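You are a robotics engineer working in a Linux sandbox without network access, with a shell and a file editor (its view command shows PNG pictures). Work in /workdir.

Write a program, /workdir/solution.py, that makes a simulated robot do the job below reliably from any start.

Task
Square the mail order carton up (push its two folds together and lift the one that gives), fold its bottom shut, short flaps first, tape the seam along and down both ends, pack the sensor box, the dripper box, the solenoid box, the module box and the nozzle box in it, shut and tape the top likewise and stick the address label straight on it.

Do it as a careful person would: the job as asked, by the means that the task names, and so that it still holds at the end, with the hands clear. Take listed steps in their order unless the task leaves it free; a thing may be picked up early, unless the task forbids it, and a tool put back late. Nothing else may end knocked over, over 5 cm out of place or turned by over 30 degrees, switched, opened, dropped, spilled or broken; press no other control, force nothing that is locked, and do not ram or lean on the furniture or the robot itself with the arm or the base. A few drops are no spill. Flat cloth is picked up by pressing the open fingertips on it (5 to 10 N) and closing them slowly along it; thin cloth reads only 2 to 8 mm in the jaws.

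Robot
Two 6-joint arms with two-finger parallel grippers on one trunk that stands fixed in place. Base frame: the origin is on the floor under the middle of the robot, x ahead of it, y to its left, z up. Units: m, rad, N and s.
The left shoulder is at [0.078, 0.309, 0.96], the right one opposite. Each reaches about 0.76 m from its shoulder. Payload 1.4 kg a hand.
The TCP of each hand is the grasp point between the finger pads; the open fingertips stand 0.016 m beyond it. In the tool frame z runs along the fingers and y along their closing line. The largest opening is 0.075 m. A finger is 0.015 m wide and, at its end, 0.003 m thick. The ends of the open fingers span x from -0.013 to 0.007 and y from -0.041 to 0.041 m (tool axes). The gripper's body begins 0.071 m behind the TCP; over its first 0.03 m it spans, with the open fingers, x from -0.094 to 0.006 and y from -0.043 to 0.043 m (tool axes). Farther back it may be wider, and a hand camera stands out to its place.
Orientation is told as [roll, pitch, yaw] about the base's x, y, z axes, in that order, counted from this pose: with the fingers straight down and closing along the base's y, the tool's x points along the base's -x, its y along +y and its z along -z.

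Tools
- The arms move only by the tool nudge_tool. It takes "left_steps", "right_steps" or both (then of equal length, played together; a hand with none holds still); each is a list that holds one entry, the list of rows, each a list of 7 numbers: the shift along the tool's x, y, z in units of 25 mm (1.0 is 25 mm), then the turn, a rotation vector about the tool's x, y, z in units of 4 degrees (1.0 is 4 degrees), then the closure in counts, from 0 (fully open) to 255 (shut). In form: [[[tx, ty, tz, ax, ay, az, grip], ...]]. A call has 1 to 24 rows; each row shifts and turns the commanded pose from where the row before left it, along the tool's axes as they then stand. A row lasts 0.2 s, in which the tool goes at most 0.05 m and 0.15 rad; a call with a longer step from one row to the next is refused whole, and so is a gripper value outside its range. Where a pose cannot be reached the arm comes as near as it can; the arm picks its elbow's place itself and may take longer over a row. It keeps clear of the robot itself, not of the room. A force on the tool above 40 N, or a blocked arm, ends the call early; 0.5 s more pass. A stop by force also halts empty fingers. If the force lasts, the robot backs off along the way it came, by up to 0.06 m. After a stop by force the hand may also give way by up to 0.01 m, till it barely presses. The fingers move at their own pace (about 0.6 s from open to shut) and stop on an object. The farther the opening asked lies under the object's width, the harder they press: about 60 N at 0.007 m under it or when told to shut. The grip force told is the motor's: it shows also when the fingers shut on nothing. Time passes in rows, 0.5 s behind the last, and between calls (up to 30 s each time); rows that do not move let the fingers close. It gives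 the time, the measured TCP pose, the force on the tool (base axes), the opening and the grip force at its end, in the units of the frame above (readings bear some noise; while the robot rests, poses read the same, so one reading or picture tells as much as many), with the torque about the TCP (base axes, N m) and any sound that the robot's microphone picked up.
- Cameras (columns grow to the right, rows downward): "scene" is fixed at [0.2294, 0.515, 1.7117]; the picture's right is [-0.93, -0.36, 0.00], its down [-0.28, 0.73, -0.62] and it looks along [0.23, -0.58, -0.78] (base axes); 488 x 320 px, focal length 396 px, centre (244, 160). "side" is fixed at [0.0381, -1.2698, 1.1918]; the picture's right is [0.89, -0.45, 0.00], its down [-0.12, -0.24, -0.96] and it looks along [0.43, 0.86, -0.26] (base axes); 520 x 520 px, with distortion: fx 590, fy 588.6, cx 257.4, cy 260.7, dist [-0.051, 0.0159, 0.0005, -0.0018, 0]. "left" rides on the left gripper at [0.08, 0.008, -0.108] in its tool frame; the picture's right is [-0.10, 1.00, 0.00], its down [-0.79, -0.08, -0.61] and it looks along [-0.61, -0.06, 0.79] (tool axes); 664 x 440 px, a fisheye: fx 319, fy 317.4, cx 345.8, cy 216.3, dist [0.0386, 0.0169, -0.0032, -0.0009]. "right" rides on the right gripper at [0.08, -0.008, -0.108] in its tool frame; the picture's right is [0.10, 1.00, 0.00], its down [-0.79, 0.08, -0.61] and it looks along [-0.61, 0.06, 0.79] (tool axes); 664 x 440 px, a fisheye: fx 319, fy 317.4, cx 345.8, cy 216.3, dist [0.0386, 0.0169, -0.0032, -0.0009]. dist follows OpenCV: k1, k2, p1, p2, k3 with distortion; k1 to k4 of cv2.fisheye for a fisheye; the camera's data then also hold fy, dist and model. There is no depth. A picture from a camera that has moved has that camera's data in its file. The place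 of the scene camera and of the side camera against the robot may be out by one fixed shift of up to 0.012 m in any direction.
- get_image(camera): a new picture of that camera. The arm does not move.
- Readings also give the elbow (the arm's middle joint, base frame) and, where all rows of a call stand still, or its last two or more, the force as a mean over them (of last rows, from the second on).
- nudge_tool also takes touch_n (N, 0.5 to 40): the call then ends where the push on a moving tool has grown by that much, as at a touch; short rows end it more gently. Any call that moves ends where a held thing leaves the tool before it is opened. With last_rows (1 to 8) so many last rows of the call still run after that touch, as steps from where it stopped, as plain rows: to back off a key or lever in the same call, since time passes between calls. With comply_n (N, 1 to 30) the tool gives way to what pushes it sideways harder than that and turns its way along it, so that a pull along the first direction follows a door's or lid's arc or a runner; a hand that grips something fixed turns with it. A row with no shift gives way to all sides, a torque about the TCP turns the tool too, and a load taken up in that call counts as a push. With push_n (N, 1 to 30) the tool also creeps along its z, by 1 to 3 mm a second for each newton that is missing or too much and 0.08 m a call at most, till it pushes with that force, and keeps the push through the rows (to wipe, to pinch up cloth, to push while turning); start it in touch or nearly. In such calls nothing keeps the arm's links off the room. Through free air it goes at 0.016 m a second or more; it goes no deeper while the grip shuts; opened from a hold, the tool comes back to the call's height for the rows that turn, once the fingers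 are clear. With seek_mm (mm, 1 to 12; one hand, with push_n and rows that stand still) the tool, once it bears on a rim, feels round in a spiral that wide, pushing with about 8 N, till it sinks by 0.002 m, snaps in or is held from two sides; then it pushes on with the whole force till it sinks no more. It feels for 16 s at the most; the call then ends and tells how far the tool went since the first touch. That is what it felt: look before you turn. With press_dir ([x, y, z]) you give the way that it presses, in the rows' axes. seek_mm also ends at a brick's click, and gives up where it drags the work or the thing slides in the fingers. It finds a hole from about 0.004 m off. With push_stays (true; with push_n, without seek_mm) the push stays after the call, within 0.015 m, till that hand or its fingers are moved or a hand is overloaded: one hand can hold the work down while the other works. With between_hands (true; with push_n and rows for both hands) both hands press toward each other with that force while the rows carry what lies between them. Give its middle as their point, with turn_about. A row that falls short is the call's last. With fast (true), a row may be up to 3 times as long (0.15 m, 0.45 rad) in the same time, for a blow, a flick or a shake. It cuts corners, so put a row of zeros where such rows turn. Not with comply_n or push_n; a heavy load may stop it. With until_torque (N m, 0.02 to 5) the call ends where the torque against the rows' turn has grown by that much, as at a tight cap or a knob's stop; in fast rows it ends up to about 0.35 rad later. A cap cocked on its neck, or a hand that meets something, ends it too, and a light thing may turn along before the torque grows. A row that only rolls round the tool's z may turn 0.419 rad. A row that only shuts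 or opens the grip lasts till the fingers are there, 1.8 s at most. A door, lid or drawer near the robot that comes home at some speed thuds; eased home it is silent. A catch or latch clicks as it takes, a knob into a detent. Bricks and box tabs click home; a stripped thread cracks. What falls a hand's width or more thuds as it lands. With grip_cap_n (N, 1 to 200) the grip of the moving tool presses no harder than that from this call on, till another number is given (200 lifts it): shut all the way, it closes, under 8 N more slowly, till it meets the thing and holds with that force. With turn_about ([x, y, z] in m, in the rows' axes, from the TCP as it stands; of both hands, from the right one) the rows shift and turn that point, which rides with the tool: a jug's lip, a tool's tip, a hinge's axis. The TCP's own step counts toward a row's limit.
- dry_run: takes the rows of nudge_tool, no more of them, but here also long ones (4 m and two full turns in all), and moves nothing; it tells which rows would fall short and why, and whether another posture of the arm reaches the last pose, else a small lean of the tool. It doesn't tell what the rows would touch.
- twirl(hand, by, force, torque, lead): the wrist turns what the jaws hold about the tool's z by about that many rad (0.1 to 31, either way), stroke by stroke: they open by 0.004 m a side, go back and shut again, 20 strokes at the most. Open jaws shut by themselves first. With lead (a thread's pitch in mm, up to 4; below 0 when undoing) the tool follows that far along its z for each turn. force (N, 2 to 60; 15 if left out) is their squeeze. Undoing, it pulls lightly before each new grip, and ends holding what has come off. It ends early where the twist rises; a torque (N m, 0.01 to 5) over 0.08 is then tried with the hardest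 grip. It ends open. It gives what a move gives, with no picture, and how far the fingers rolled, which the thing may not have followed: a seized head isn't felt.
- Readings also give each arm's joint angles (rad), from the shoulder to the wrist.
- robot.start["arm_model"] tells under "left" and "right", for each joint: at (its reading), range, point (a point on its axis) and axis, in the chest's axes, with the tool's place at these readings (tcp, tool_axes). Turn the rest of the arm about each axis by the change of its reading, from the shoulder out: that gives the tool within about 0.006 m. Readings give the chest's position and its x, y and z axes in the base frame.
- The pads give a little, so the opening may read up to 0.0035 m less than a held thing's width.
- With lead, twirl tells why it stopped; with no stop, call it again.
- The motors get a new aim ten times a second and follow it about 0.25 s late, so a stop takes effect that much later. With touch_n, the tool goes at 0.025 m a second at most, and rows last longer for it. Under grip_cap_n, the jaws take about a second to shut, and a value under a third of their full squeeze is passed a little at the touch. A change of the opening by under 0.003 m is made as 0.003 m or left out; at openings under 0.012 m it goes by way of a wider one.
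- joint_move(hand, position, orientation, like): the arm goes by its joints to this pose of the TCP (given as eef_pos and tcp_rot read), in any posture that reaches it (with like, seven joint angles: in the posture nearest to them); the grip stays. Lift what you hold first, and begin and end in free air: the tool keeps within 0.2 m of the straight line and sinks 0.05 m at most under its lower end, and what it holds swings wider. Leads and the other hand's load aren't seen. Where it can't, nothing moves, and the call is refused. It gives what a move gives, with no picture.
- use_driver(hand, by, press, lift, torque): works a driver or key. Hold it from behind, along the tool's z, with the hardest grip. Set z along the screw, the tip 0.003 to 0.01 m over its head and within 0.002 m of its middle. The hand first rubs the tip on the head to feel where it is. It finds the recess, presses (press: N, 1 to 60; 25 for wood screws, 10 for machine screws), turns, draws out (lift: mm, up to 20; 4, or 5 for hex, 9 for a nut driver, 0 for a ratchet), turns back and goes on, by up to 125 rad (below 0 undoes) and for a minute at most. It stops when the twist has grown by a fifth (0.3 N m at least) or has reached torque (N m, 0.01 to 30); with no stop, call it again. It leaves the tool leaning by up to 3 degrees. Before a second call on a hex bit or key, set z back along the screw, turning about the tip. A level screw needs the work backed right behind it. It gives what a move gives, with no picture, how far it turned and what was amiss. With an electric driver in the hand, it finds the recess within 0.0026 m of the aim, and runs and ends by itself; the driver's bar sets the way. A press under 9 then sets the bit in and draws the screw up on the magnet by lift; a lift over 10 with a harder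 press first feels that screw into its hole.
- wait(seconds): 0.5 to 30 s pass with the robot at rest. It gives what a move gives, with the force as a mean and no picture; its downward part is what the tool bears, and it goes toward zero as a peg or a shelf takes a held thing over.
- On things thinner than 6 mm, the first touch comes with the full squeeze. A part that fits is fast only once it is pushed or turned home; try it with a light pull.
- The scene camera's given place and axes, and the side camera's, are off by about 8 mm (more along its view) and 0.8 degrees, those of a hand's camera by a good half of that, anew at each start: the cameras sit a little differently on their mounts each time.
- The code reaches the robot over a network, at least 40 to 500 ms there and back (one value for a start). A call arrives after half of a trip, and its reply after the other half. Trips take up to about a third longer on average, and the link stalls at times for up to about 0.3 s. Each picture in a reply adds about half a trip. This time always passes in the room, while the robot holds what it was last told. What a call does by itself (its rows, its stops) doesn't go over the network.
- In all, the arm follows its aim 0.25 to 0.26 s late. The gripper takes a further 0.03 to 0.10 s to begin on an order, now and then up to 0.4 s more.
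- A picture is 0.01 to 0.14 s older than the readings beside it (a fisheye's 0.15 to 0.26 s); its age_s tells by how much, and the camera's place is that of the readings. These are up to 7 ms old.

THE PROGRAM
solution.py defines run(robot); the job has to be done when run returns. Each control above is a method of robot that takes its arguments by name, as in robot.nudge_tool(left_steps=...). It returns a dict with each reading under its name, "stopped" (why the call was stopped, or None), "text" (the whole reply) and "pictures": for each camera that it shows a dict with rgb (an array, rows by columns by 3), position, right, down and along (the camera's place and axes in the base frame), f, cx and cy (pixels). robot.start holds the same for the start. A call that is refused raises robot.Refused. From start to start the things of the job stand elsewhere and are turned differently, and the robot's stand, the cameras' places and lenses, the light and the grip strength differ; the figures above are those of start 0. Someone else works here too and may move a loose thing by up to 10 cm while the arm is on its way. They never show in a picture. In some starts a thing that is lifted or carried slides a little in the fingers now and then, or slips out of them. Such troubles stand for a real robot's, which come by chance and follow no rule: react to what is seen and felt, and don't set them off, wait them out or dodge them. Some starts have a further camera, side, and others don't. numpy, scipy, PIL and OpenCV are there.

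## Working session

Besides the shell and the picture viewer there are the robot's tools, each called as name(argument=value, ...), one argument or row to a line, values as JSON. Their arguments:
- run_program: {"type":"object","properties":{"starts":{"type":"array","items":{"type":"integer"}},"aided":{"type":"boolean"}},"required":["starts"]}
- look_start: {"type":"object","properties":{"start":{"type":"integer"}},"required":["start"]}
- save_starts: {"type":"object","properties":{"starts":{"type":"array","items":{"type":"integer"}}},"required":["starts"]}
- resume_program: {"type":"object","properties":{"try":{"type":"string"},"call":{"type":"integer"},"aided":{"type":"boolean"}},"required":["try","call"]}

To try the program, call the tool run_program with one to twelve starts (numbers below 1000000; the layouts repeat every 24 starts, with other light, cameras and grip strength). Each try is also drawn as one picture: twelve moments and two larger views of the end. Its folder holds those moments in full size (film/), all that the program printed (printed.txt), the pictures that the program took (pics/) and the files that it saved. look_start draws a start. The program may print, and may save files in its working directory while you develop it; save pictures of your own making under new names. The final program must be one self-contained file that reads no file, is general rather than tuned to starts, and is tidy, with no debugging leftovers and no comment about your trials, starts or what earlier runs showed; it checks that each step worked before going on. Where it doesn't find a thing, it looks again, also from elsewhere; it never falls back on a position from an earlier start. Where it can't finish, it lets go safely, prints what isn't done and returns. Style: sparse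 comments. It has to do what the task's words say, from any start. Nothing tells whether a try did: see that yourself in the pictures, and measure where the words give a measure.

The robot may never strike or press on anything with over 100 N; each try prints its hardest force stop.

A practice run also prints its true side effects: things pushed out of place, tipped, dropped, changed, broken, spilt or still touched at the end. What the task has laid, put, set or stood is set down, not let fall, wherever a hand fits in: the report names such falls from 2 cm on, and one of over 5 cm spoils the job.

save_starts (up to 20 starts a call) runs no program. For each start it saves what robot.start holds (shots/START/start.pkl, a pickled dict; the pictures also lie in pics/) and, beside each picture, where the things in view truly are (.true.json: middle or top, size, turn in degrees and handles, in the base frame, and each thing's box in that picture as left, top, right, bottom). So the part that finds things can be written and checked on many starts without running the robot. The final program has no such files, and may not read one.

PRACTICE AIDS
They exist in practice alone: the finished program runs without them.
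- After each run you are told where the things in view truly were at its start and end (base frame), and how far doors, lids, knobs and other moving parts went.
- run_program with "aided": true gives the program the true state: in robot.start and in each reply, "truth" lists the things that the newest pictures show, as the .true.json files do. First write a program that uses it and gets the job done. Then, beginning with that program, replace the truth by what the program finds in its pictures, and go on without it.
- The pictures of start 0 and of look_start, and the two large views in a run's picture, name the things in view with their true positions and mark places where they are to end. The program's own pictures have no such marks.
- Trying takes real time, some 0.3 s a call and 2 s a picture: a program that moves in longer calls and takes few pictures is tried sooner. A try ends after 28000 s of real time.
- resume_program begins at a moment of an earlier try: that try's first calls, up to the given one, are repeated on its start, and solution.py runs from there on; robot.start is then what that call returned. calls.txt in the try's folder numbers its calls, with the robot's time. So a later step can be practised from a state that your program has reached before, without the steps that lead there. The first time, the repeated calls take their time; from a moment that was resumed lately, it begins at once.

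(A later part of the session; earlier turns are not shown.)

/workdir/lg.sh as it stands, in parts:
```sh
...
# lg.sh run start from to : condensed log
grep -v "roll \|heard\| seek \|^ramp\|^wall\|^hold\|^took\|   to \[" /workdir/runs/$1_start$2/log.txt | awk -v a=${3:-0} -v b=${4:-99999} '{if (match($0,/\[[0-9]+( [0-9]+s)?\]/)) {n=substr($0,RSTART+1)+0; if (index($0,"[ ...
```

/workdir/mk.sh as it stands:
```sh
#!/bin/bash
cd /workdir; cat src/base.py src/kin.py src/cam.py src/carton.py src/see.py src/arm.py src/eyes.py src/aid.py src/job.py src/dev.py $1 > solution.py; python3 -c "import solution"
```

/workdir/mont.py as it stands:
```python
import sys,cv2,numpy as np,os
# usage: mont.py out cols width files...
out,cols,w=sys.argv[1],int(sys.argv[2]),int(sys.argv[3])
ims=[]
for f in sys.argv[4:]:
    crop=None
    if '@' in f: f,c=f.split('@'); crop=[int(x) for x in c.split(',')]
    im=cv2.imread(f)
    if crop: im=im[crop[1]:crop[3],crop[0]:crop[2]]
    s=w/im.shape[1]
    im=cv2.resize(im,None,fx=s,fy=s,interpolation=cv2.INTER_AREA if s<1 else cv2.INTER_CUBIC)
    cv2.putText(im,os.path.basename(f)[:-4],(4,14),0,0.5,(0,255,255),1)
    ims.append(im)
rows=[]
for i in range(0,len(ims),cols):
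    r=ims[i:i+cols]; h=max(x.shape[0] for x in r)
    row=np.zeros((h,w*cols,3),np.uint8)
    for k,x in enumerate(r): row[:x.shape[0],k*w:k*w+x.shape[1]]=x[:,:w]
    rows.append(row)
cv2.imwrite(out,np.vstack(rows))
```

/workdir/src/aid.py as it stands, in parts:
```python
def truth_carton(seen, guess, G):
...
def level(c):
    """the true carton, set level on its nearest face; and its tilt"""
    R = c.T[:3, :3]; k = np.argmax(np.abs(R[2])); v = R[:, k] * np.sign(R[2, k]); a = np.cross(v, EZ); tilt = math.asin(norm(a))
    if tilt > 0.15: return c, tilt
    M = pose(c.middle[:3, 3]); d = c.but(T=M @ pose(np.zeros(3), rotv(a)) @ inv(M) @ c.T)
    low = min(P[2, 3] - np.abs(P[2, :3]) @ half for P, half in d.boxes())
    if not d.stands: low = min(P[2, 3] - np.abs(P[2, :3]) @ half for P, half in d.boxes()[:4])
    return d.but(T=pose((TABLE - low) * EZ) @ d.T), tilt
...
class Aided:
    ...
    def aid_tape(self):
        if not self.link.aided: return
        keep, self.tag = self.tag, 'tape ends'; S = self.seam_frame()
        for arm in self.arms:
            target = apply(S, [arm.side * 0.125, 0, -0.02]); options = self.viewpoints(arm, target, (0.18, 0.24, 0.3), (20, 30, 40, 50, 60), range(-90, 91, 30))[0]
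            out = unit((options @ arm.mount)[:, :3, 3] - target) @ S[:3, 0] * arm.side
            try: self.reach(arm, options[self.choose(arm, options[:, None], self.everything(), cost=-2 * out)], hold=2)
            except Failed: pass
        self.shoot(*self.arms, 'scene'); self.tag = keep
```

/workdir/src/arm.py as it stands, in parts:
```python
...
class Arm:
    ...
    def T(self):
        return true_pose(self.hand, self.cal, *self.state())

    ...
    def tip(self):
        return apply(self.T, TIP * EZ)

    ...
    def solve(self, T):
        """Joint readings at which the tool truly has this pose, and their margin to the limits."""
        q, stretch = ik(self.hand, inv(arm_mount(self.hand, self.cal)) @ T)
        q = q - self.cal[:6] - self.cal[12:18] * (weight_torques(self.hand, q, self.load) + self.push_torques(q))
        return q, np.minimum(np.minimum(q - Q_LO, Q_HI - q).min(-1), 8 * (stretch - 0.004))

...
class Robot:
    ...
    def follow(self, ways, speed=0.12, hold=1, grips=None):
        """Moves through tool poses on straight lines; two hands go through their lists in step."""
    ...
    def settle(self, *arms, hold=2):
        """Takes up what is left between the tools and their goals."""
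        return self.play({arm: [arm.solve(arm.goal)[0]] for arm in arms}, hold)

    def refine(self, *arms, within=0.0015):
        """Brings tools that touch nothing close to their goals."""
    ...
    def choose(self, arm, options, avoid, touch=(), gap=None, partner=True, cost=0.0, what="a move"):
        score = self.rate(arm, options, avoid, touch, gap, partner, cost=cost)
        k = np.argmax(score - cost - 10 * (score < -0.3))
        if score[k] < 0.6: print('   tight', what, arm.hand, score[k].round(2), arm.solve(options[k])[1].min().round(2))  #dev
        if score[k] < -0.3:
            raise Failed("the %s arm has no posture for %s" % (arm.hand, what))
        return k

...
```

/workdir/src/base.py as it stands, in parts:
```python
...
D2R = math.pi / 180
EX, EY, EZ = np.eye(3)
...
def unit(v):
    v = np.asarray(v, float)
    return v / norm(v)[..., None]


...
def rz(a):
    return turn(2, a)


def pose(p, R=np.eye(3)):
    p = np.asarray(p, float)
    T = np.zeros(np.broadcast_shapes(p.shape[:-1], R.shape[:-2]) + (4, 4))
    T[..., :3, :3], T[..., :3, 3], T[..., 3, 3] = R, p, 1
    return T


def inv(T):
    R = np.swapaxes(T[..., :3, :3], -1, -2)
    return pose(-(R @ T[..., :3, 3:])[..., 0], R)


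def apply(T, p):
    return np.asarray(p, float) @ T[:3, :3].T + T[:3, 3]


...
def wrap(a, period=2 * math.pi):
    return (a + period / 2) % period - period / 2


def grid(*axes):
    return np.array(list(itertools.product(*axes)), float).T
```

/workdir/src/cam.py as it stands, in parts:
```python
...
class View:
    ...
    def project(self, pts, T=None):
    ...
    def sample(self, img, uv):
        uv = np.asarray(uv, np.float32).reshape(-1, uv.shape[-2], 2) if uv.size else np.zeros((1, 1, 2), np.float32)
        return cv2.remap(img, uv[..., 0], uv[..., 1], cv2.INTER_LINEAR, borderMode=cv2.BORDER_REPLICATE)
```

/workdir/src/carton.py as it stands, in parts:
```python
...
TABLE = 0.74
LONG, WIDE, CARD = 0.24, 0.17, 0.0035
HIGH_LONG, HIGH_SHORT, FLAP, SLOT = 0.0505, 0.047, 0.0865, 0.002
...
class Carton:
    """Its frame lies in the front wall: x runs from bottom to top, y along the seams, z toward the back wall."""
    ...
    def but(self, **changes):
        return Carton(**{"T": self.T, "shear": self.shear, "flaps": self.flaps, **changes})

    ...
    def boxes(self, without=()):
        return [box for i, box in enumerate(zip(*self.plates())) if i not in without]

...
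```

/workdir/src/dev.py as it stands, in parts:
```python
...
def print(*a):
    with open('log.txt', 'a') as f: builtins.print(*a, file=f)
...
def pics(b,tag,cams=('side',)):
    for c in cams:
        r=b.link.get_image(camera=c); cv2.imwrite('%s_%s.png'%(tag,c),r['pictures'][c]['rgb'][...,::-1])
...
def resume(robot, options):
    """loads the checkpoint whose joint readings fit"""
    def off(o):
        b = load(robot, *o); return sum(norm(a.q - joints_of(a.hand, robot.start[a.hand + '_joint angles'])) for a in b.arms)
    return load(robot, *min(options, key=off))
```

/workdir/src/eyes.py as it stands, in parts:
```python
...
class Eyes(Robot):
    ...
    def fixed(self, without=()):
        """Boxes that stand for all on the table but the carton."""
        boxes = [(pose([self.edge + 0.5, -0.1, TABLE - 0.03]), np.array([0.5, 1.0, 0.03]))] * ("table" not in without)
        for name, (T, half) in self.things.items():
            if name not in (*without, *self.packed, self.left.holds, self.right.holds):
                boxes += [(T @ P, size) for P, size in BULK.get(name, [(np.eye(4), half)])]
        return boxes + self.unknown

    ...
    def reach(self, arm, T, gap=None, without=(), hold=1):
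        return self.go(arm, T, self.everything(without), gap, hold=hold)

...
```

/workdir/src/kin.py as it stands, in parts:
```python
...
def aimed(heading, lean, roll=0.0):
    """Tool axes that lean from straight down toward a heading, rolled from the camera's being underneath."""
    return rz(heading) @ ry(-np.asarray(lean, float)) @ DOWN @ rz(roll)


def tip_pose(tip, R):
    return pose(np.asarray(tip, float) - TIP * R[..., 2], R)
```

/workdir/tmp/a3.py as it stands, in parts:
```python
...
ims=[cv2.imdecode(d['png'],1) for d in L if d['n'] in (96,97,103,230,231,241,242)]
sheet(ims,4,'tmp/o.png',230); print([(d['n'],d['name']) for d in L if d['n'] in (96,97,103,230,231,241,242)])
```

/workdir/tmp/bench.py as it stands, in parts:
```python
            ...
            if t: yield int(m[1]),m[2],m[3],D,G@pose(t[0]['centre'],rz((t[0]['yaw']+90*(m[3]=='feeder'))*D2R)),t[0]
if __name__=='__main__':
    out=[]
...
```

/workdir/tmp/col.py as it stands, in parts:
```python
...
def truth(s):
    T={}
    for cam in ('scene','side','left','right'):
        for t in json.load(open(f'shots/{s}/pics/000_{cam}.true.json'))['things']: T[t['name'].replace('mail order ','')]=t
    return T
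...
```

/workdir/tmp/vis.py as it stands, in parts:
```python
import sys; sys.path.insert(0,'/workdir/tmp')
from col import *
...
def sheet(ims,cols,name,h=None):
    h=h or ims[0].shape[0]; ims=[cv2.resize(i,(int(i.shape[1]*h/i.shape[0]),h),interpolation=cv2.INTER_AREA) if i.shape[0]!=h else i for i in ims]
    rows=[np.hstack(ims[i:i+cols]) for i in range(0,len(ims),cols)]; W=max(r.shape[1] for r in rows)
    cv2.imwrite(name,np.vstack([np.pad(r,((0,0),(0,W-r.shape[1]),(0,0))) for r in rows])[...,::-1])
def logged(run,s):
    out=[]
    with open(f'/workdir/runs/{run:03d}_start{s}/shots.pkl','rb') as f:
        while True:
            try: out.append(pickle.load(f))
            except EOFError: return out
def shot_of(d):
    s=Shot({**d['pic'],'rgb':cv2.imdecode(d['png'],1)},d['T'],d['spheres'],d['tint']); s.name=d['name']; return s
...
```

```bash
cd /workdir; cat > tmp/tape.py <<'E'
import sys; sys.path.insert(0,'/workdir/tmp')
from vis import *
from builtins import print
def seam(c):
    M=c.middle; yaw=wrap(math.atan2(M[1,1],M[0,1])-2.1,math.pi)+2.1
    return pose([*M[:2,3],M[2,3]+HIGH_LONG+CARD/2],rz(yaw))
def unrolled(sh,c,res=0.001):
    S=seam(c); end=LONG/2+CARD; s,y=np.meshgrid(np.arange(-end-0.09,end+0.09,res),np.arange(-0.05,0.05,res))
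    P=apply(S,np.stack([np.clip(s,-end,end),y,-np.maximum(np.abs(s)-end,0)],-1)); n=np.where((np.abs(s)>end)[...,None],np.sign(s)[...,None]*S[:3,0],EZ)
    face=(unit(sh.T[:3,3]-P)*n).sum(-1); uv=sh.project(P)
    return sh.sample(sh.rgb,uv)*(face>0.15)[...,None],sh.sample(sh.tone,uv),face
if __name__=='__main__':
    run=int(sys.argv[1]); ims=[]
    for s in map(int,sys.argv[2:]):
        L=[d for d in logged(run,s) if d['tag']=='tape ends']
        for k in range(0,len(L),3):
            for d in L[k:k+2]:
                im=unrolled(shot_of(d),Carton(*d['carton']))[0].astype(np.uint8); im=np.clip(im*1.3,0,255).astype(np.uint8); cv2.putText(im,'%d:%d'%(s,d['n']),(2,12),0,0.4,(255,255,255)); ims.append(im)
    sheet(ims,2,'tmp/o.png',150)
E
python3 tmp/tape.py 63 3 5 6 8 10; grep -h "roll " runs/063_start{3,5,6,10}/log.txt | sed 's/roll//; s/\. / /g; s/  */ /g; s/\.\]/]/g; s/\] \[[^]]*\]$/]/' | tr -d '\n' | sed 's/ \[-134 -40 -10\] (0, 0)/\n&/g' | cut -c1-900
```

```text
 [-134 -40 -10] (0, 0) -> [-136 2 -36] [-134 -40 -10] (7, 0) -> [-133 2 -42] [-134 -12 -10] (7, 1) -> [-133 2 -13] [-133 -2 -10] (5, 1) -> [-132 1 -8] [-133 3 -10] (5, 1) -> [-126 -6 5] [-133 8 -10] (5, 1) -> [-80 3 11] [-100 11 -10] (1, -8) -> [-77 5 11] [-70 11 -10] (1, -8) -> [-63 -0 12] [-40 11 -10] (1, -8) -> [-35 1 10] [ 0 11 -20] (1, -8) -> [ 9 -1 12] [ 45 11 -33] (1, -8) -> [55 -3 13] [ 85 11 -45] (1, -8) -> [98 -3 13] [114 11 -48] (1, -6) -> [135 18 -38] [134 -14 -48] (0, -1) -> [138 -5 -23] [134 -16 -48] (-7, -1) -> [132 -2 -15] [134 -24 -48] (-7, -1) -> [130 -1 -29] [134 -32 -48] (-7, -1) -> [130 -1 -28] [134 -40 -48] (-7, -1) -> [129 0 -44] [134 -46 -40] (-5, 0) -> [131 -7 -31] [164 -45 -40] (0, 0) -> [164 -0 -51] [175 0 -40] (0, 0) -> [175 -6 10] [154 50 -40] (0, 0) -> [159 -2 59]
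 [-134 -40 -10] (0, 0) -> [-137 3 -39] [-134 -40 -10] (7, 0) -> [-132 1 -41] [-134 -12 -10] (7, 1) -> [-131 -1 -7] [-131 -2 -10] (5, 1) -> [-93 -5 11] [-98 11 -10] (1, -8) -> [-86 4 11] [-69 11 -10] (1, -8) -> [-62 5 11] [-40 11 -10] (1, -8) -> [-35 2 11] [ 0 11 -20] (1, -8) -> [ 8 -1 12] [ 45 11 -33] (1, -8) -> [53 -1 11] [ 85 11 -45] (1, -8) -> [89 -8 8] [114 11 -48] (1, -6) -> [116 -3 7] [121 11 -48] (1, -6) -> [135 21 -24] [134 -19 -48] (0, -1) -> [135 -4 -31] [134 -21 -48] (-7, -1) -> [131 -1 -23] [134 -29 -48] (-7, -1) -> [131 -1 -36] [134 -37 -48] (-7, -1) -> [129 0 -37] [134 -45 -48] (-7, -1) -> [129 2 -53] [134 -46 -40] (-5, 0) -> [130 -10 -30] [164 -45 -40] (0, 0) -> [165 -2 -47] [175 0 -40] (0, 0) -> [171 -3 10] [154 50 -40] (0, 0) -> [158 -3 59]
 [-134 -40 -10] (0, 0) -> [-143 2 -35] [-134 -40 -10] (7, 0) -> [-132 -0 -36] [-134 -12 -10] (7, 1) -> [-131 1 -12] [-131 -2 -10] (5, 1) -> [-114 -4 9] [-98 11 -10] (1, -8) -> [-90 4 11] [-69 11 -10] (1, -8) -> [-67 4 11] [-40 11 -10] (1, -8) -> [-38 1 11] [ 0 11 -20] (1, -8) -> [ 5 -1 11] [ 45 11 -33] (1, -8) -> [53 -2 12] [ 85 11 -45] (1, -8) -> [87 -8 9] [114 11 -48] (1, -6) -> [117 -3 9] [121 11 -48] (1, -6) -> [137 13 -18] [134 -18 -48] (0, -1) -> [134 -2 -23] [134 -20 -48] (-7, -1) -> [130 -1 -16] [134 -28 -48] (-7, -1) -> [129 -2 -27] [134 -36 -48] (-7, -1) -> [129 -1 -31] [134 -44 -48] (-7, -1) -> [129 1 -45] [134 -46 -40] (-5, 0) -> [131 -4 -35] [164 -45 -40] (0, 0) -> [158 3 -51] [175 0 -40] (0, 0) -> [171 -4 6] [154 50 -40] (0, 0) -> [157 -0 56]
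 [-134 -40 -10] (0, 0) -> [-134 4 -44] [-134 -40 -10] (7, 0) -> [-133 1 -43] [-134 -12 -10] (7, 1) -> [-132 -1 -12] [-132 -2 -10] (5, 1) -> [-94 -8 9] [-99 11 -10] (1, -8) -> [-81 4 10] [-70 11 -10] (1, -8) -> [-58 3 10] [-40 11 -10] (1, -8) -> [-34 1 9] [ 0 11 -20] (1, -8) -> [14 2 9] [ 45 11 -33] (1, -8) -> [57 -2 9] [ 85 11 -45] (1, -8) -> [91 -6 7] [114 11 -48] (1, -6) -> [120 -2 7] [121 11 -48] (1, -6) -> [139 20 -37] [134 -20 -48] (0, -1) -> [139 -1 -36] [134 -22 -48] (-7, -1) -> [130 3 -30] [134 -30 -48] (-7, -1) -> [130 3 -43] [134 -46 -40] (-5, 0) -> [130 -10 -39] [164 -45 -40] (0, 0) -> [165 -5 -51] [175 0 -40] (0, 0) -> [175 -2 -2] [154 50 -40] (0, 0) -> [159 -2 49]
```

View /workdir/tmp/o.png

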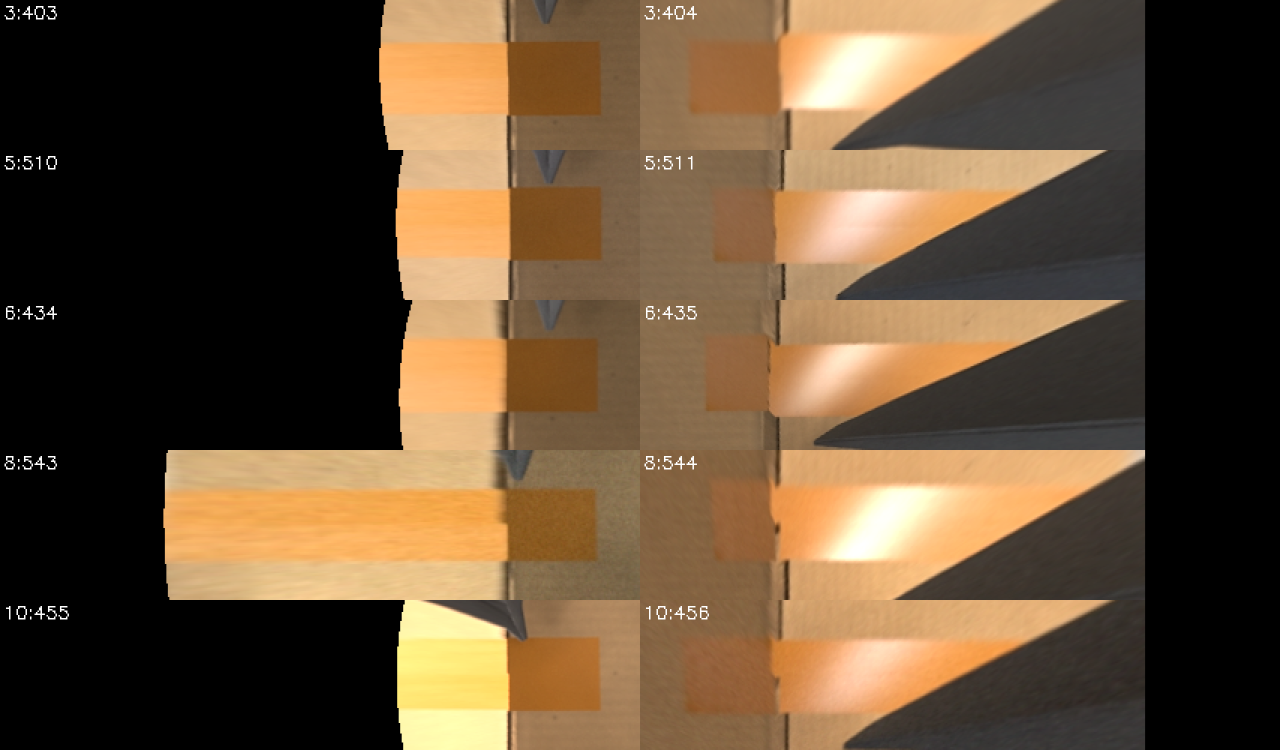

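```bash
cd /workdir; for s in 3 6 5 8 10; do echo "--$s"; grep -A9 "== slide the carton round" runs/063_start$s/log.txt | grep "see\|^wall\|confirm" | head -9 | cut -c1-72 | sed 's/ sh .*//; s/99999[0-9]*//g; s/00000[0-9]*//g; s/\(0\.0[0-9][0-9]\)[0-9]*/\1/' | tr '\n' ';'; echo; done; cat tmp/fake.py
```

```text
--3
wall left 1.0 -40.0 45.0 0.020;wall right -1.0 0.0 29. 0.016;  [410] confirm up0 0.457 -0.144 yaw -35;  [425] see up0 0.524 -0.100 yaw -0;wall left -1.0 0.0 20.0 0.020;wall right 1.0 0.0 40.0 0.021;  [431] confirm up0 0.524 -0.100 yaw -0;  [446] see up0 0.522 -0.100 yaw 0;wall left -1.0 0.0 20.0 0.020;
--6
wall left 1.0 -40.0 55.0 0.016;wall right -1.0 0.0 29. 0.016;  [441] confirm up0 0.472 -0.136 yaw -38;  [456] see up0 0.532 -0.101 yaw -1;wall left -1.0 0.0 20.0 0.020;wall right 1.0 0.0 35.0 0.023;  [462] confirm up0 0.532 -0.101 yaw -1;  [476] see up0 0.532 -0.096 yaw 0;wall left -1.0 0.0 20.0 0.020;
--5
wall left -1.0 -29. 40.0 0.007;wall right -1.0 0.0 29. 0.016;  [578] confirm up0 0.458 -0.143 yaw -35;  [592] see up0 0.472 -0.104 yaw 0;  [597] confirm up0 0.472 -0.104 yaw 1;  [610] see lies 0.469 -0.316 yaw 90;
--8
wall left -1.0 -29. 40.0 0.007;wall right -1.0 0.0 29. 0.016;  [551] confirm up0 0.467 -0.132 yaw -33;  [565] see up0 0.471 -0.100 yaw 1;  [570] confirm up0 0.471 -0.100 yaw 1;  [584] see lies 0.471 -0.290 yaw -85;
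--10
wall left -1.0 -29. 40.0 0.007;wall right -1.0 0.0 29. 0.016;  [463] confirm up0 0.465 -0.136 yaw -35;  [476] see up0 0.474 -0.100 yaw 1;  [481] confirm up0 0.474 -0.100 yaw 1;  [492] see lies 0.471 -0.315 yaw -89;
# offline stand-in: ideal arms, things are where the program believes
import sys,json,glob,os; sys.path.insert(0,'/workdir/tmp')
from vis import *
import solution
class Fake:
    class Refused(Exception): pass
    def __init__(self,s=0):
        self.start=pickle.load(open(f'/workdir/shots/{s}/start.pkl','rb')); self.start.pop('truth',None)
        self.q={h:joints_of(h,self.start[h+'_joint angles']) for h in SIDE}; self.gap={h:0.075 for h in SIDE}; self.t=0; self.stop=0
    def reply(self):
        r={'stopped':None,'text':'','time_s':self.t}
        for h,q in self.q.items():
            s=-SIDE[h]; r[h+'_joint angles']=[s*q[0],q[1],0,q[2]+math.pi/2,q[3]+math.pi/2,s*q[4]+math.pi/2,s*q[5]]
            r[h+'_finger_gap']=self.gap[h]; r[h+'_contact_force']=[0,0,0]
        return r
    def joint_move(self,**k): return self.reply()
    def wait(self,**k): return self.reply()
    def nudge_tool(self,**k):
        for h in SIDE:
            if h+'_steps' in k:
                T=fk(h,self.q[h])
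                for r in k[h+'_steps'][0]: T=T@pose(np.array(r[:3])*0.025,rotv(np.array(r[3:6])*4*D2R)); self.gap[h]=max(0.075*(1-r[6]/255),self.stop if r[6]==255 and (k.get('grip_cap_n') or self.gap[h]==self.stop) else 0)
                self.q[h]=ik(h,T)[0]; n=len(k[h+'_steps'][0])
        self.t+=0.2*n+0.9
        return self.reply()
class Ideal(Job):
    def setup(b,s):
        os.chdir('/workdir'); T=truth(s); sh=list(start_shots(s).values()); os.makedirs(f'/workdir/tmp/fk{s}',exist_ok=True); os.chdir(f'/workdir/tmp/fk{s}'); open('log.txt','w')
        b.carton=Carton(true_carton(T)); b.calibrated=True; b.unknown=[]
        for a in b.arms: a.leads=0*a.leads; b.sync(a)
        for n,v in BOXES.items():
            t=T.get(n+' box'); b.things[n]=(pose(t['centre'],rz(t['yaw']*D2R)),np.array(v[1])/2) if t else find_box(sh,n,*AREAS[n])[:2]
        t=T['address label']; b.things['feeder']=pose(t['centre'],rz((t['yaw']+90)*D2R)),np.zeros(3)
        b.things['gun']=find_gun(sh,*(AREAS['gun'] if s!=13 else ((0.58,-0.53),0.08)))[:2]; P,h,share=find_board(sh,*AREAS['board'])
        b.things['board']=(P if share>0.4 else pose([0.8,-0.3,TABLE])),h
        b.edge=find_edge(sh,grid((0,),np.linspace(-0.75,0.3,40),(TABLE,)).T,EX,np.arange(0.15,0.5,0.01)); r=-find_edge(sh,grid(np.linspace(0.4,0.75,20),(0,),(TABLE,)).T,-EY,np.arange(-0.8,-0.25,0.01)); b.rims=r-1.4,r
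        solution.print('edge',b.edge,r,'gun',b.things['gun'][0][:2,3],'board',P[:2,3],share)
    def shoot(b,*c): return [None]
    def seek(b,name,shots=()): pass
    def glance(b,arm,name): b.link.robot.stop=0.02 if name=='gun' else 2*b.things[name][1][1]; return np.eye(4)
    def pinch(b,arm,f): b.link.robot.stop=0; super().pinch(arm,f)
    def take_label(b): b.link.robot.stop=0; super().take_label()
    def confirm(b,*a): pass
    def see_carton(b,*arms): b.look(b.carton.middle[:3,3]+0.04*EZ*b.carton.stands,0.38,arms)
    def aid_step(b,words): solution.print('[%d %.0fs] == %s'%(b.link.n,b.link.t,words))
    def roll(b,S,along,up,tilt,push=(0,0),speed=0.04):
        b.follow({b.right:b.rolling(S,along,up,tilt)},speed); end=LONG/2+CARD
        return along+0.02*(0.003<up<0.01 and along<-end),up-0.02*(along>end+0.005)
    def aid_tape(b): pass
    def aid_note(b,*a): pass
solution.LEADS[:]=0; solution.STIFF[:]=1e9
if __name__=='__main__':
    for s in map(int,sys.argv[1:]):
        b=Ideal(Link(Fake(s))); b.setup(s); guarded(b); L=open('log.txt').read().split('\n')
        builtins.print(s,L[-2],*[l for l in L if l.startswith(("Couldn","Gave",'  File')) or 'Error' in l][:6],sep='\n   ',flush=True)
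```

```bash
cd /workdir; python3 - <<'E'
import sys; sys.path.insert(0,'/workdir/tmp')
from vis import *
from builtins import print
T=truth(2)
for k in ('carton right wall','carton back bottom flap','carton'): print(T.get(k))
for s in (2,4,7,9):
    print(s,[l.split('==')[0].strip() for l in open(f'runs/063_start{s}/log.txt') if '== square' in l], [l.strip()[:60] for l in open(f'runs/063_start{s}/log.txt') if l.startswith('ramp')][:2])
E
cat tmp/replay.py
```

```text
{'name': 'mail order carton right wall', 'centre': [0.529, -0.374, 0.745], 'moves': 'turns', 'axis': [-0.99, -0.13, 0.0], 'pivot': [0.518, -0.29, 0.743], 'now': 2.0, 'shut_open': [90.0, 0.0]}
{'name': 'mail order carton back bottom flap', 'centre': [0.431, -0.352, 0.752], 'handles': [[0.402, -0.395, 0.752]], 'moves': 'turns', 'axis': [0.13, -0.99, 0.0], 'pivot': [0.474, -0.346, 0.752], 'now': 0.0, 'shut_open': [90.0, 0.0], 'box': [106, 116, 307, 200]}
{'name': 'mail order carton', 'centre': [0.502, -0.171, 0.742], 'size': [0.24, 0.101, 0.004], 'yaw': -82.0, 'tilt': 0, 'foot_top_z': [0.74, 0.743]}
2 ['[173 290s]', '[220 377s]'] ['ramp 81.72522976666224 40.0 40.0 29.999999999999996', 'ramp 81.72522976666224 40.0 40.0 29.999999999999996']
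4 ['[169 281s]', '[207 352s]', '[245 419s]', '[307 530s]'] ['ramp 92.16756729983132 29.999999999999996 35.0 14.9999999999', 'ramp 79.26338305045674 55.0 35.0 45.0']
7 ['[147 283s]', '[184 317s]', '[222 408s]', '[279 511s]', '[343 585s]', '[369 652s]'] ['ramp 61.21952939315376 65.0 50.0 59.99999999999999', 'ramp 63.00759102759341 50.0 55.0 45.0']
9 ['[175 290s]', '[239 401s]', '[275 470s]'] ['ramp 76.75726237812893 50.0 40.0 45.0', 'ramp 92.545310181522 29.999999999999996 55.0 0.0']
# re-plans a step offline from a checkpoint and prints the room along each played path
import sys; sys.path.insert(0,'/workdir/tmp')
from fake import *
from builtins import print as P
NM=['tip']*4+['fing']*12+['palm']*6+['body']*3+['cam']*3
def revive(run,s,name,cls=None):
    b=ck(run,s,name); b.__class__=cls or Replay; f=Fake(0); b.link=Link(f,int(name))
    for a in b.arms: f.q[a.hand]=a.q.copy(); f.gap[a.hand]=a.gap; a.q_cmd=a.q.copy(); a.leads=0*a.leads
    return b
class Replay(Ideal):
    def play(b,paths,hold=1,grips=None):
        for arm,qs in paths.items():
            qs=np.vstack([arm.q,qs]); c,r=arm.body(qs); d=box_distance(c,b.carton.boxes())-r
            k=d.argmin(1); names=NM+['held']*(len(r)-39)+['link']*11
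            P(' ',b.link.n,arm.hand,'gap %.3f'%arm.gap,'room',' '.join('%d%s'%(d[i,j]*1e3,names[j][0]) for i,j in enumerate(k)))
        return super().play(paths,hold,grips)
    def confirm(b,*a): raise Failed('confirm')
if __name__=='__main__':
    os.makedirs('/workdir/tmp/rp',exist_ok=True)
    for spec in sys.argv[1:]:
        os.chdir('/workdir'); b=revive(*[int(x) for x in spec.split(':')[:2]],spec.split(':')[2]); os.chdir('/workdir/tmp/rp'); open('log.txt','w')
        w,m,*a=b.next_step(); P(spec,w)
        try: m(*a)
        except Failed as e: P('  ',e)
```

```bash
cd /workdir; cat > exp26.py <<'E'

def run(robot):
    b = resume(robot, [(63, 2, 173), (63, 7, 147), (63, 4, 169), (63, 9, 175)])
    L, R = b.arms
    def now(tag, pic=False):
        r = b.link.get_image(camera='scene'); t = truth_carton(b.link.fresh, b.carton, b.G)
        p = apply(inv(t.T), L.tip)
        print(tag, 'tip in true carton', ((p - [-HIGH_LONG - FLAP, 0, -CARD / 2]) * 1e3).round(1), 'carton moved', (apply(inv(C), t.T[:3, 3]) * 1e3).round(1), 'z', round((L.tip[2] - TABLE) * 1e3, 1), 'sh', round(t.shear / D2R, 1), (t.flaps[0] / D2R).round(1), 'F', L.force)
        if pic: pics(b, tag, ('left',))
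        return t
    for trial, (Y, lean0, slope) in enumerate(((-0.085, 0.95, 0.0075), (-0.025, 0.95, 0.0065))):
        c = b.carton; C = c.T; yaw = math.atan2(C[1, 0], C[0, 0]); table, *rest = b.fixed()
        rim = np.array([-HIGH_LONG - FLAP, Y, -CARD / 2])
        tips = apply(C, rim + [[-0.035, 0, 0.05], [-0.018, 0, 0.014], [-0.014, 0, 0.002], [0.0, 0, 0.002], [0.013, 0, slope], [0.025, 0, 0.006]])
        heading, lean, roll = grid(np.arange(-60, 21, 10), np.arange(35, 66, 5), np.arange(-120, 121, 15)) * D2R
        A = aimed(yaw + heading, lean, roll); options = tip_pose(tips, A[:, None])
        opened = [box for a in (40, 90, 125) for box in c.but(shear=a * D2R).boxes(without=(0, 4, 8, 9, 10, 11))]
        k = b.choose(L, options[:, :5], rest, opened, 0, False, cost=4 * np.abs(A[:, 2, 0]) + 1 * np.abs(heading) + 3 * np.abs(lean - lean0)); pin = options[k]
        print('pose', heading[k] / D2R, lean[k] / D2R, roll[k] / D2R, L.solve(pin[3]))
        b.reach(L, pin[0], 0); b.follow({L: pin[1]}, 0.06); b.refine(L); now('%d above' % trial)
        L.push = -4 * EZ; b.follow({L: pin[2]}, 0.03, hold=2); now('%d table' % trial)
        L.push = -2 * EZ; b.follow({L: pin[3]}, 0.02); now('%d rim' % trial, True)
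        L.push = None; b.follow({L: pin[4]}, 0.01); now('%d risen' % trial, True)
        L.push = -4 * EZ; b.settle(L); now('%d pressed' % trial)
        L.push = -12 * EZ; b.settle(L); now('%d pressed more' % trial)
        L.push = -12 * EZ + 4 * C[:3, 0]; b.follow({L: pin[5]}, 0.01); t = now('%d pushed' % trial, True)
        L.push = None; b.follow({L: pin[[4, 1, 0]]}, 0.05); b.carton = level(now('%d out' % trial))[0]
E
./mk.sh exp26.py
```

```text
(no output)
```

resume_program(
  try="063_start2",
  call=173,
  aided=true,
)

```text
start 2: the program ran to its end; ended at 339 s after 44 calls; force stops 0; side effects: none; picture: runs/065_start2/film.png
truly, at the start (base frame, m): mail order carton middle [0.502, -0.171, 0.742], turned -82.0 degrees; sensor box middle [0.518, 0.106, 0.76], turned -34.0 degrees; mail order carton inside top [0.458, -0.177, 0.828], turned -82.0 degrees; dripper box middle [0.407, 0.024, 0.757], turned 102.0 degrees; solenoid box middle [0.608, 0.254, 0.76], turned -133.0 degrees; module box middle [0.487, 0.246, 0.756], turned -49.0 degrees; nozzle box middle [0.711, -0.067, 0.755], turned 90.0 degrees; address label middle [0.7, 0.104, 0.815], turned -76.0 degrees; mail order carton left bottom flap middle [0.408, -0.148, 0.749], turned to 0.0 degrees (shut 90.0, open 0.0); mail order carton front bottom flap middle [0.409, -0.183, 0.742], turned to 0.0 degrees (shut 90.0, open 0.0); mail order carton left wall middle [0.497, -0.136, 0.749], turned to 2.0 degrees (shut 90.0, open 0.0); mail order carton back bottom flap middle [0.431, -0.352, 0.752], turned to 0.0 degrees (shut 90.0, open 0.0); mail order carton right bottom flap middle [0.44, -0.386, 0.745], turned to -0.0 degrees (shut 90.0, open 0.0); mail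 order carton back wall middle [0.524, -0.339, 0.752], turned to 178.0 degrees (shut 90.0, open 0.0); mail order carton left top flap middle [0.586, -0.124, 0.749], turned to 0.0 degrees (shut 90.0, open 0.0); mail order carton right wall middle [0.529, -0.374, 0.745], turned to 2.0 degrees (shut 90.0, open 0.0)
truly, at the end (base frame, m): mail order carton middle [0.605, -0.208, 0.742], turned -101.0 degrees; sensor box middle [0.518, 0.106, 0.76], turned -34.0 degrees; mail order carton inside top [0.561, -0.199, 0.829], turned -101.0 degrees; dripper box middle [0.523, 0.374, 0.757], turned -142.0 degrees; solenoid box middle [0.608, 0.254, 0.76], turned -133.0 degrees; module box middle [0.487, 0.246, 0.756], turned -49.0 degrees; nozzle box middle [0.355, 0.301, 0.755], turned 152.0 degrees; address label middle [0.7, 0.104, 0.815], turned -76.0 degrees; mail order carton front bottom flap middle [0.513, -0.19, 0.742], turned to -0.0 degrees (shut 90.0, open 0.0); mail order carton left bottom flap middle [0.523, -0.156, 0.749], turned to -0.1 degrees (shut 90.0, open 0.0); mail order carton back bottom flap middle [0.481, -0.357, 0.752], turned to 0.1 degrees (shut 90.0, open 0.0); mail order carton right bottom flap middle [0.478, -0.392, 0.745], turned to -0.1 degrees (shut 90.0, open 0.0); mail order carton left wall middle [0.612, -0.173, 0.749], turned to 2.0 degrees (shut 90.0, open 0.0); mail order carton right wall middle [0.566, -0.409, 0.745], turned to 2.0 degrees (shut 90.0, open 0.0); mail order carton back wall middle [0.573, -0.375, 0.752], turned to 178.0 degrees (shut 90.0, open 0.0); mail order carton right top flap middle [0.655, -0.426, 0.745], turned to -0.0 degrees (shut 90.0, open 0.0)
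truly, parts that move: mail order carton left bottom flap turns from 90 (shut) to 0 (open) degrees: 0 at the start, -0.1 to 0.3 on the way, -0.1 at the end; mail order carton front bottom flap turns from 90 (shut) to 0 (open) degrees: 0 at the start, 0 to 0 on the way, -0 at the end; mail order carton left wall turns from 90 (shut) to 0 (open) degrees: 2 at the start, 2 to 2 on the way, 2 at the end; mail order carton back bottom flap turns from 90 (shut) to 0 (open) degrees: 0 at the start, 0 to 0.4 on the way, 0.1 at the end; mail order carton right bottom flap turns from 90 (shut) to 0 (open) degrees: -0 at the start, -0.1 to -0 on the way, -0.1 at the end; mail order carton back wall turns from 90 (shut) to 0 (open) degrees: 178 at the start, 178 to 178 on the way, 178 at the end; mail order carton left top flap turns from 90 (shut) to 0 (open) degrees: 0 at the start, 0 to 0.1 on the way, 0.1 at the end; mail order carton right wall turns from 90 (shut) to 0 (open) degrees: 2 at the start, 2 to 2 on the way, 2 at the end
```

```bash
cd /workdir; cat runs/065_start2/log.txt; cd runs/065_start2; python3 ../../mont.py ../../tmp/o.png 3 1200 "0 rim_left.png@230,130,460,290" "0 risen_left.png@230,130,460,290" "0 pushed_left.png@230,130,460,290" "1 rim_left.png@230,130,460,290" "1 risen_left.png@230,130,460,290" "1 pushed_left.png@230,130,460,290"
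```

```text
pose -40.0 55.0 90.0 (array([-1.138,  1.269, -0.429, -1.787, -0.248,  1.347]), np.float64(0.3772767407329902))
0 above tip in true carton [-17.8 -84.6  14.7] carton moved [ 0.3 -0.5  0.4] z 14.8 sh 2.0 [-0.  -0.1  0.4  0.3] F [-0.2 -1.1 -2.5]
0 table tip in true carton [-20.1 -83.7   0.4] carton moved [ 0.3 -0.5  0.4] z 0.5 sh 2.0 [-0.  -0.1  0.4  0.3] F [-7.9 10.5 11.5]
0 rim tip in true carton [-13.8 -90.   -0.7] carton moved [ 0.3 -0.5  0.4] z -0.5 sh 2.0 [-0.  -0.1  0.4  0.3] F [-7.4  9.1  6.1]
0 risen tip in true carton [ -4.4 -85.7   3.8] carton moved [14.9  0.3  0.4] z 4.0 sh 2.0 [-0.  -0.1  0.4  0.3] F [-5.3  8.8  3. ]
0 pressed tip in true carton [ -3.6 -86.2   3.8] carton moved [15.3  0.2  0.4] z 4.0 sh 2.0 [-0.  -0.1  0.4  0.3] F [-3.9  7.5  6.8]
0 pressed more tip in true carton [ -4.1 -86.8   3.4] carton moved [15.3  0.2  0.4] z 3.6 sh 2.0 [-0.  -0.1  0.4  0.3] F [-2.4  1.8 14.6]
0 pushed tip in true carton [ -3.2 -85.6   2. ] carton moved [24.  -1.7  0.4] z 2.1 sh 2.0 [-0.  -0.1  0.3  0.3] F [-8.4  6.3 14.8]
0 out tip in true carton [-60.1 -88.2  45.8] carton moved [24.6 -2.   0.4] z 46.3 sh 2.0 [-0.  -0.1  0.1  0.3] F [ 4.3 -6.2 -2.8]
pose -20.0 55.0 90.0 (array([-1.11 ,  1.265, -0.443, -1.686, -0.489,  1.138]), np.float64(0.3653574601552312))
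1 above tip in true carton [-19.3 -24.4  12. ] carton moved [-0.  -0.   0.4] z 12.3 sh 2.0 [-0.  -0.1  0.1  0.3] F [-0.3 -1.6  0.7]
1 table tip in true carton [-21.1 -24.9  -0. ] carton moved [-0.  -0.   0.4] z 0.4 sh 2.0 [-0.  -0.1  0.1  0.3] F [-7.4  9.4  8.7]
1 rim tip in true carton [-13.9 -31.    0.2] carton moved [-0.  -0.   0.4] z 0.6 sh 2.0 [-0.  -0.1  0.1  0.3] F [-6.5  7.6  5.9]
1 risen tip in true carton [  1.1 -31.2   3.7] carton moved [9.4 0.6 0.3] z 4.1 sh 2.0 [-0.  -0.1  0.1  0.3] F [-5.1  8.8  3. ]
1 pressed tip in true carton [  1.3 -33.    4.5] carton moved [9.5 0.6 0.5] z 4.8 sh 2.0 [-0.  -0.1  0.1  0.3] F [-0.3 -1.7  5.8]
1 pressed more tip in true carton [  1.7 -32.9   3.5] carton moved [9.5 0.6 0.4] z 3.6 sh 2.0 [-0.  -0.1  0.1  0.3] F [-1.4 -0.8 14.6]
1 pushed tip in true carton [  3.8 -31.    3.2] carton moved [16.6 -3.3  0.6] z 3.6 sh 2.0 [-0.  -0.1  0.1  0.1] F [-8.4  5.1 15.1]
1 out tip in true carton [-50.2 -33.2  45.8] carton moved [17.6 -3.5  0.5] z 46.5 sh 2.0 [-0.  -0.1  0.1 -0.1] F [ 3.9 -7.5 -3.4]
```

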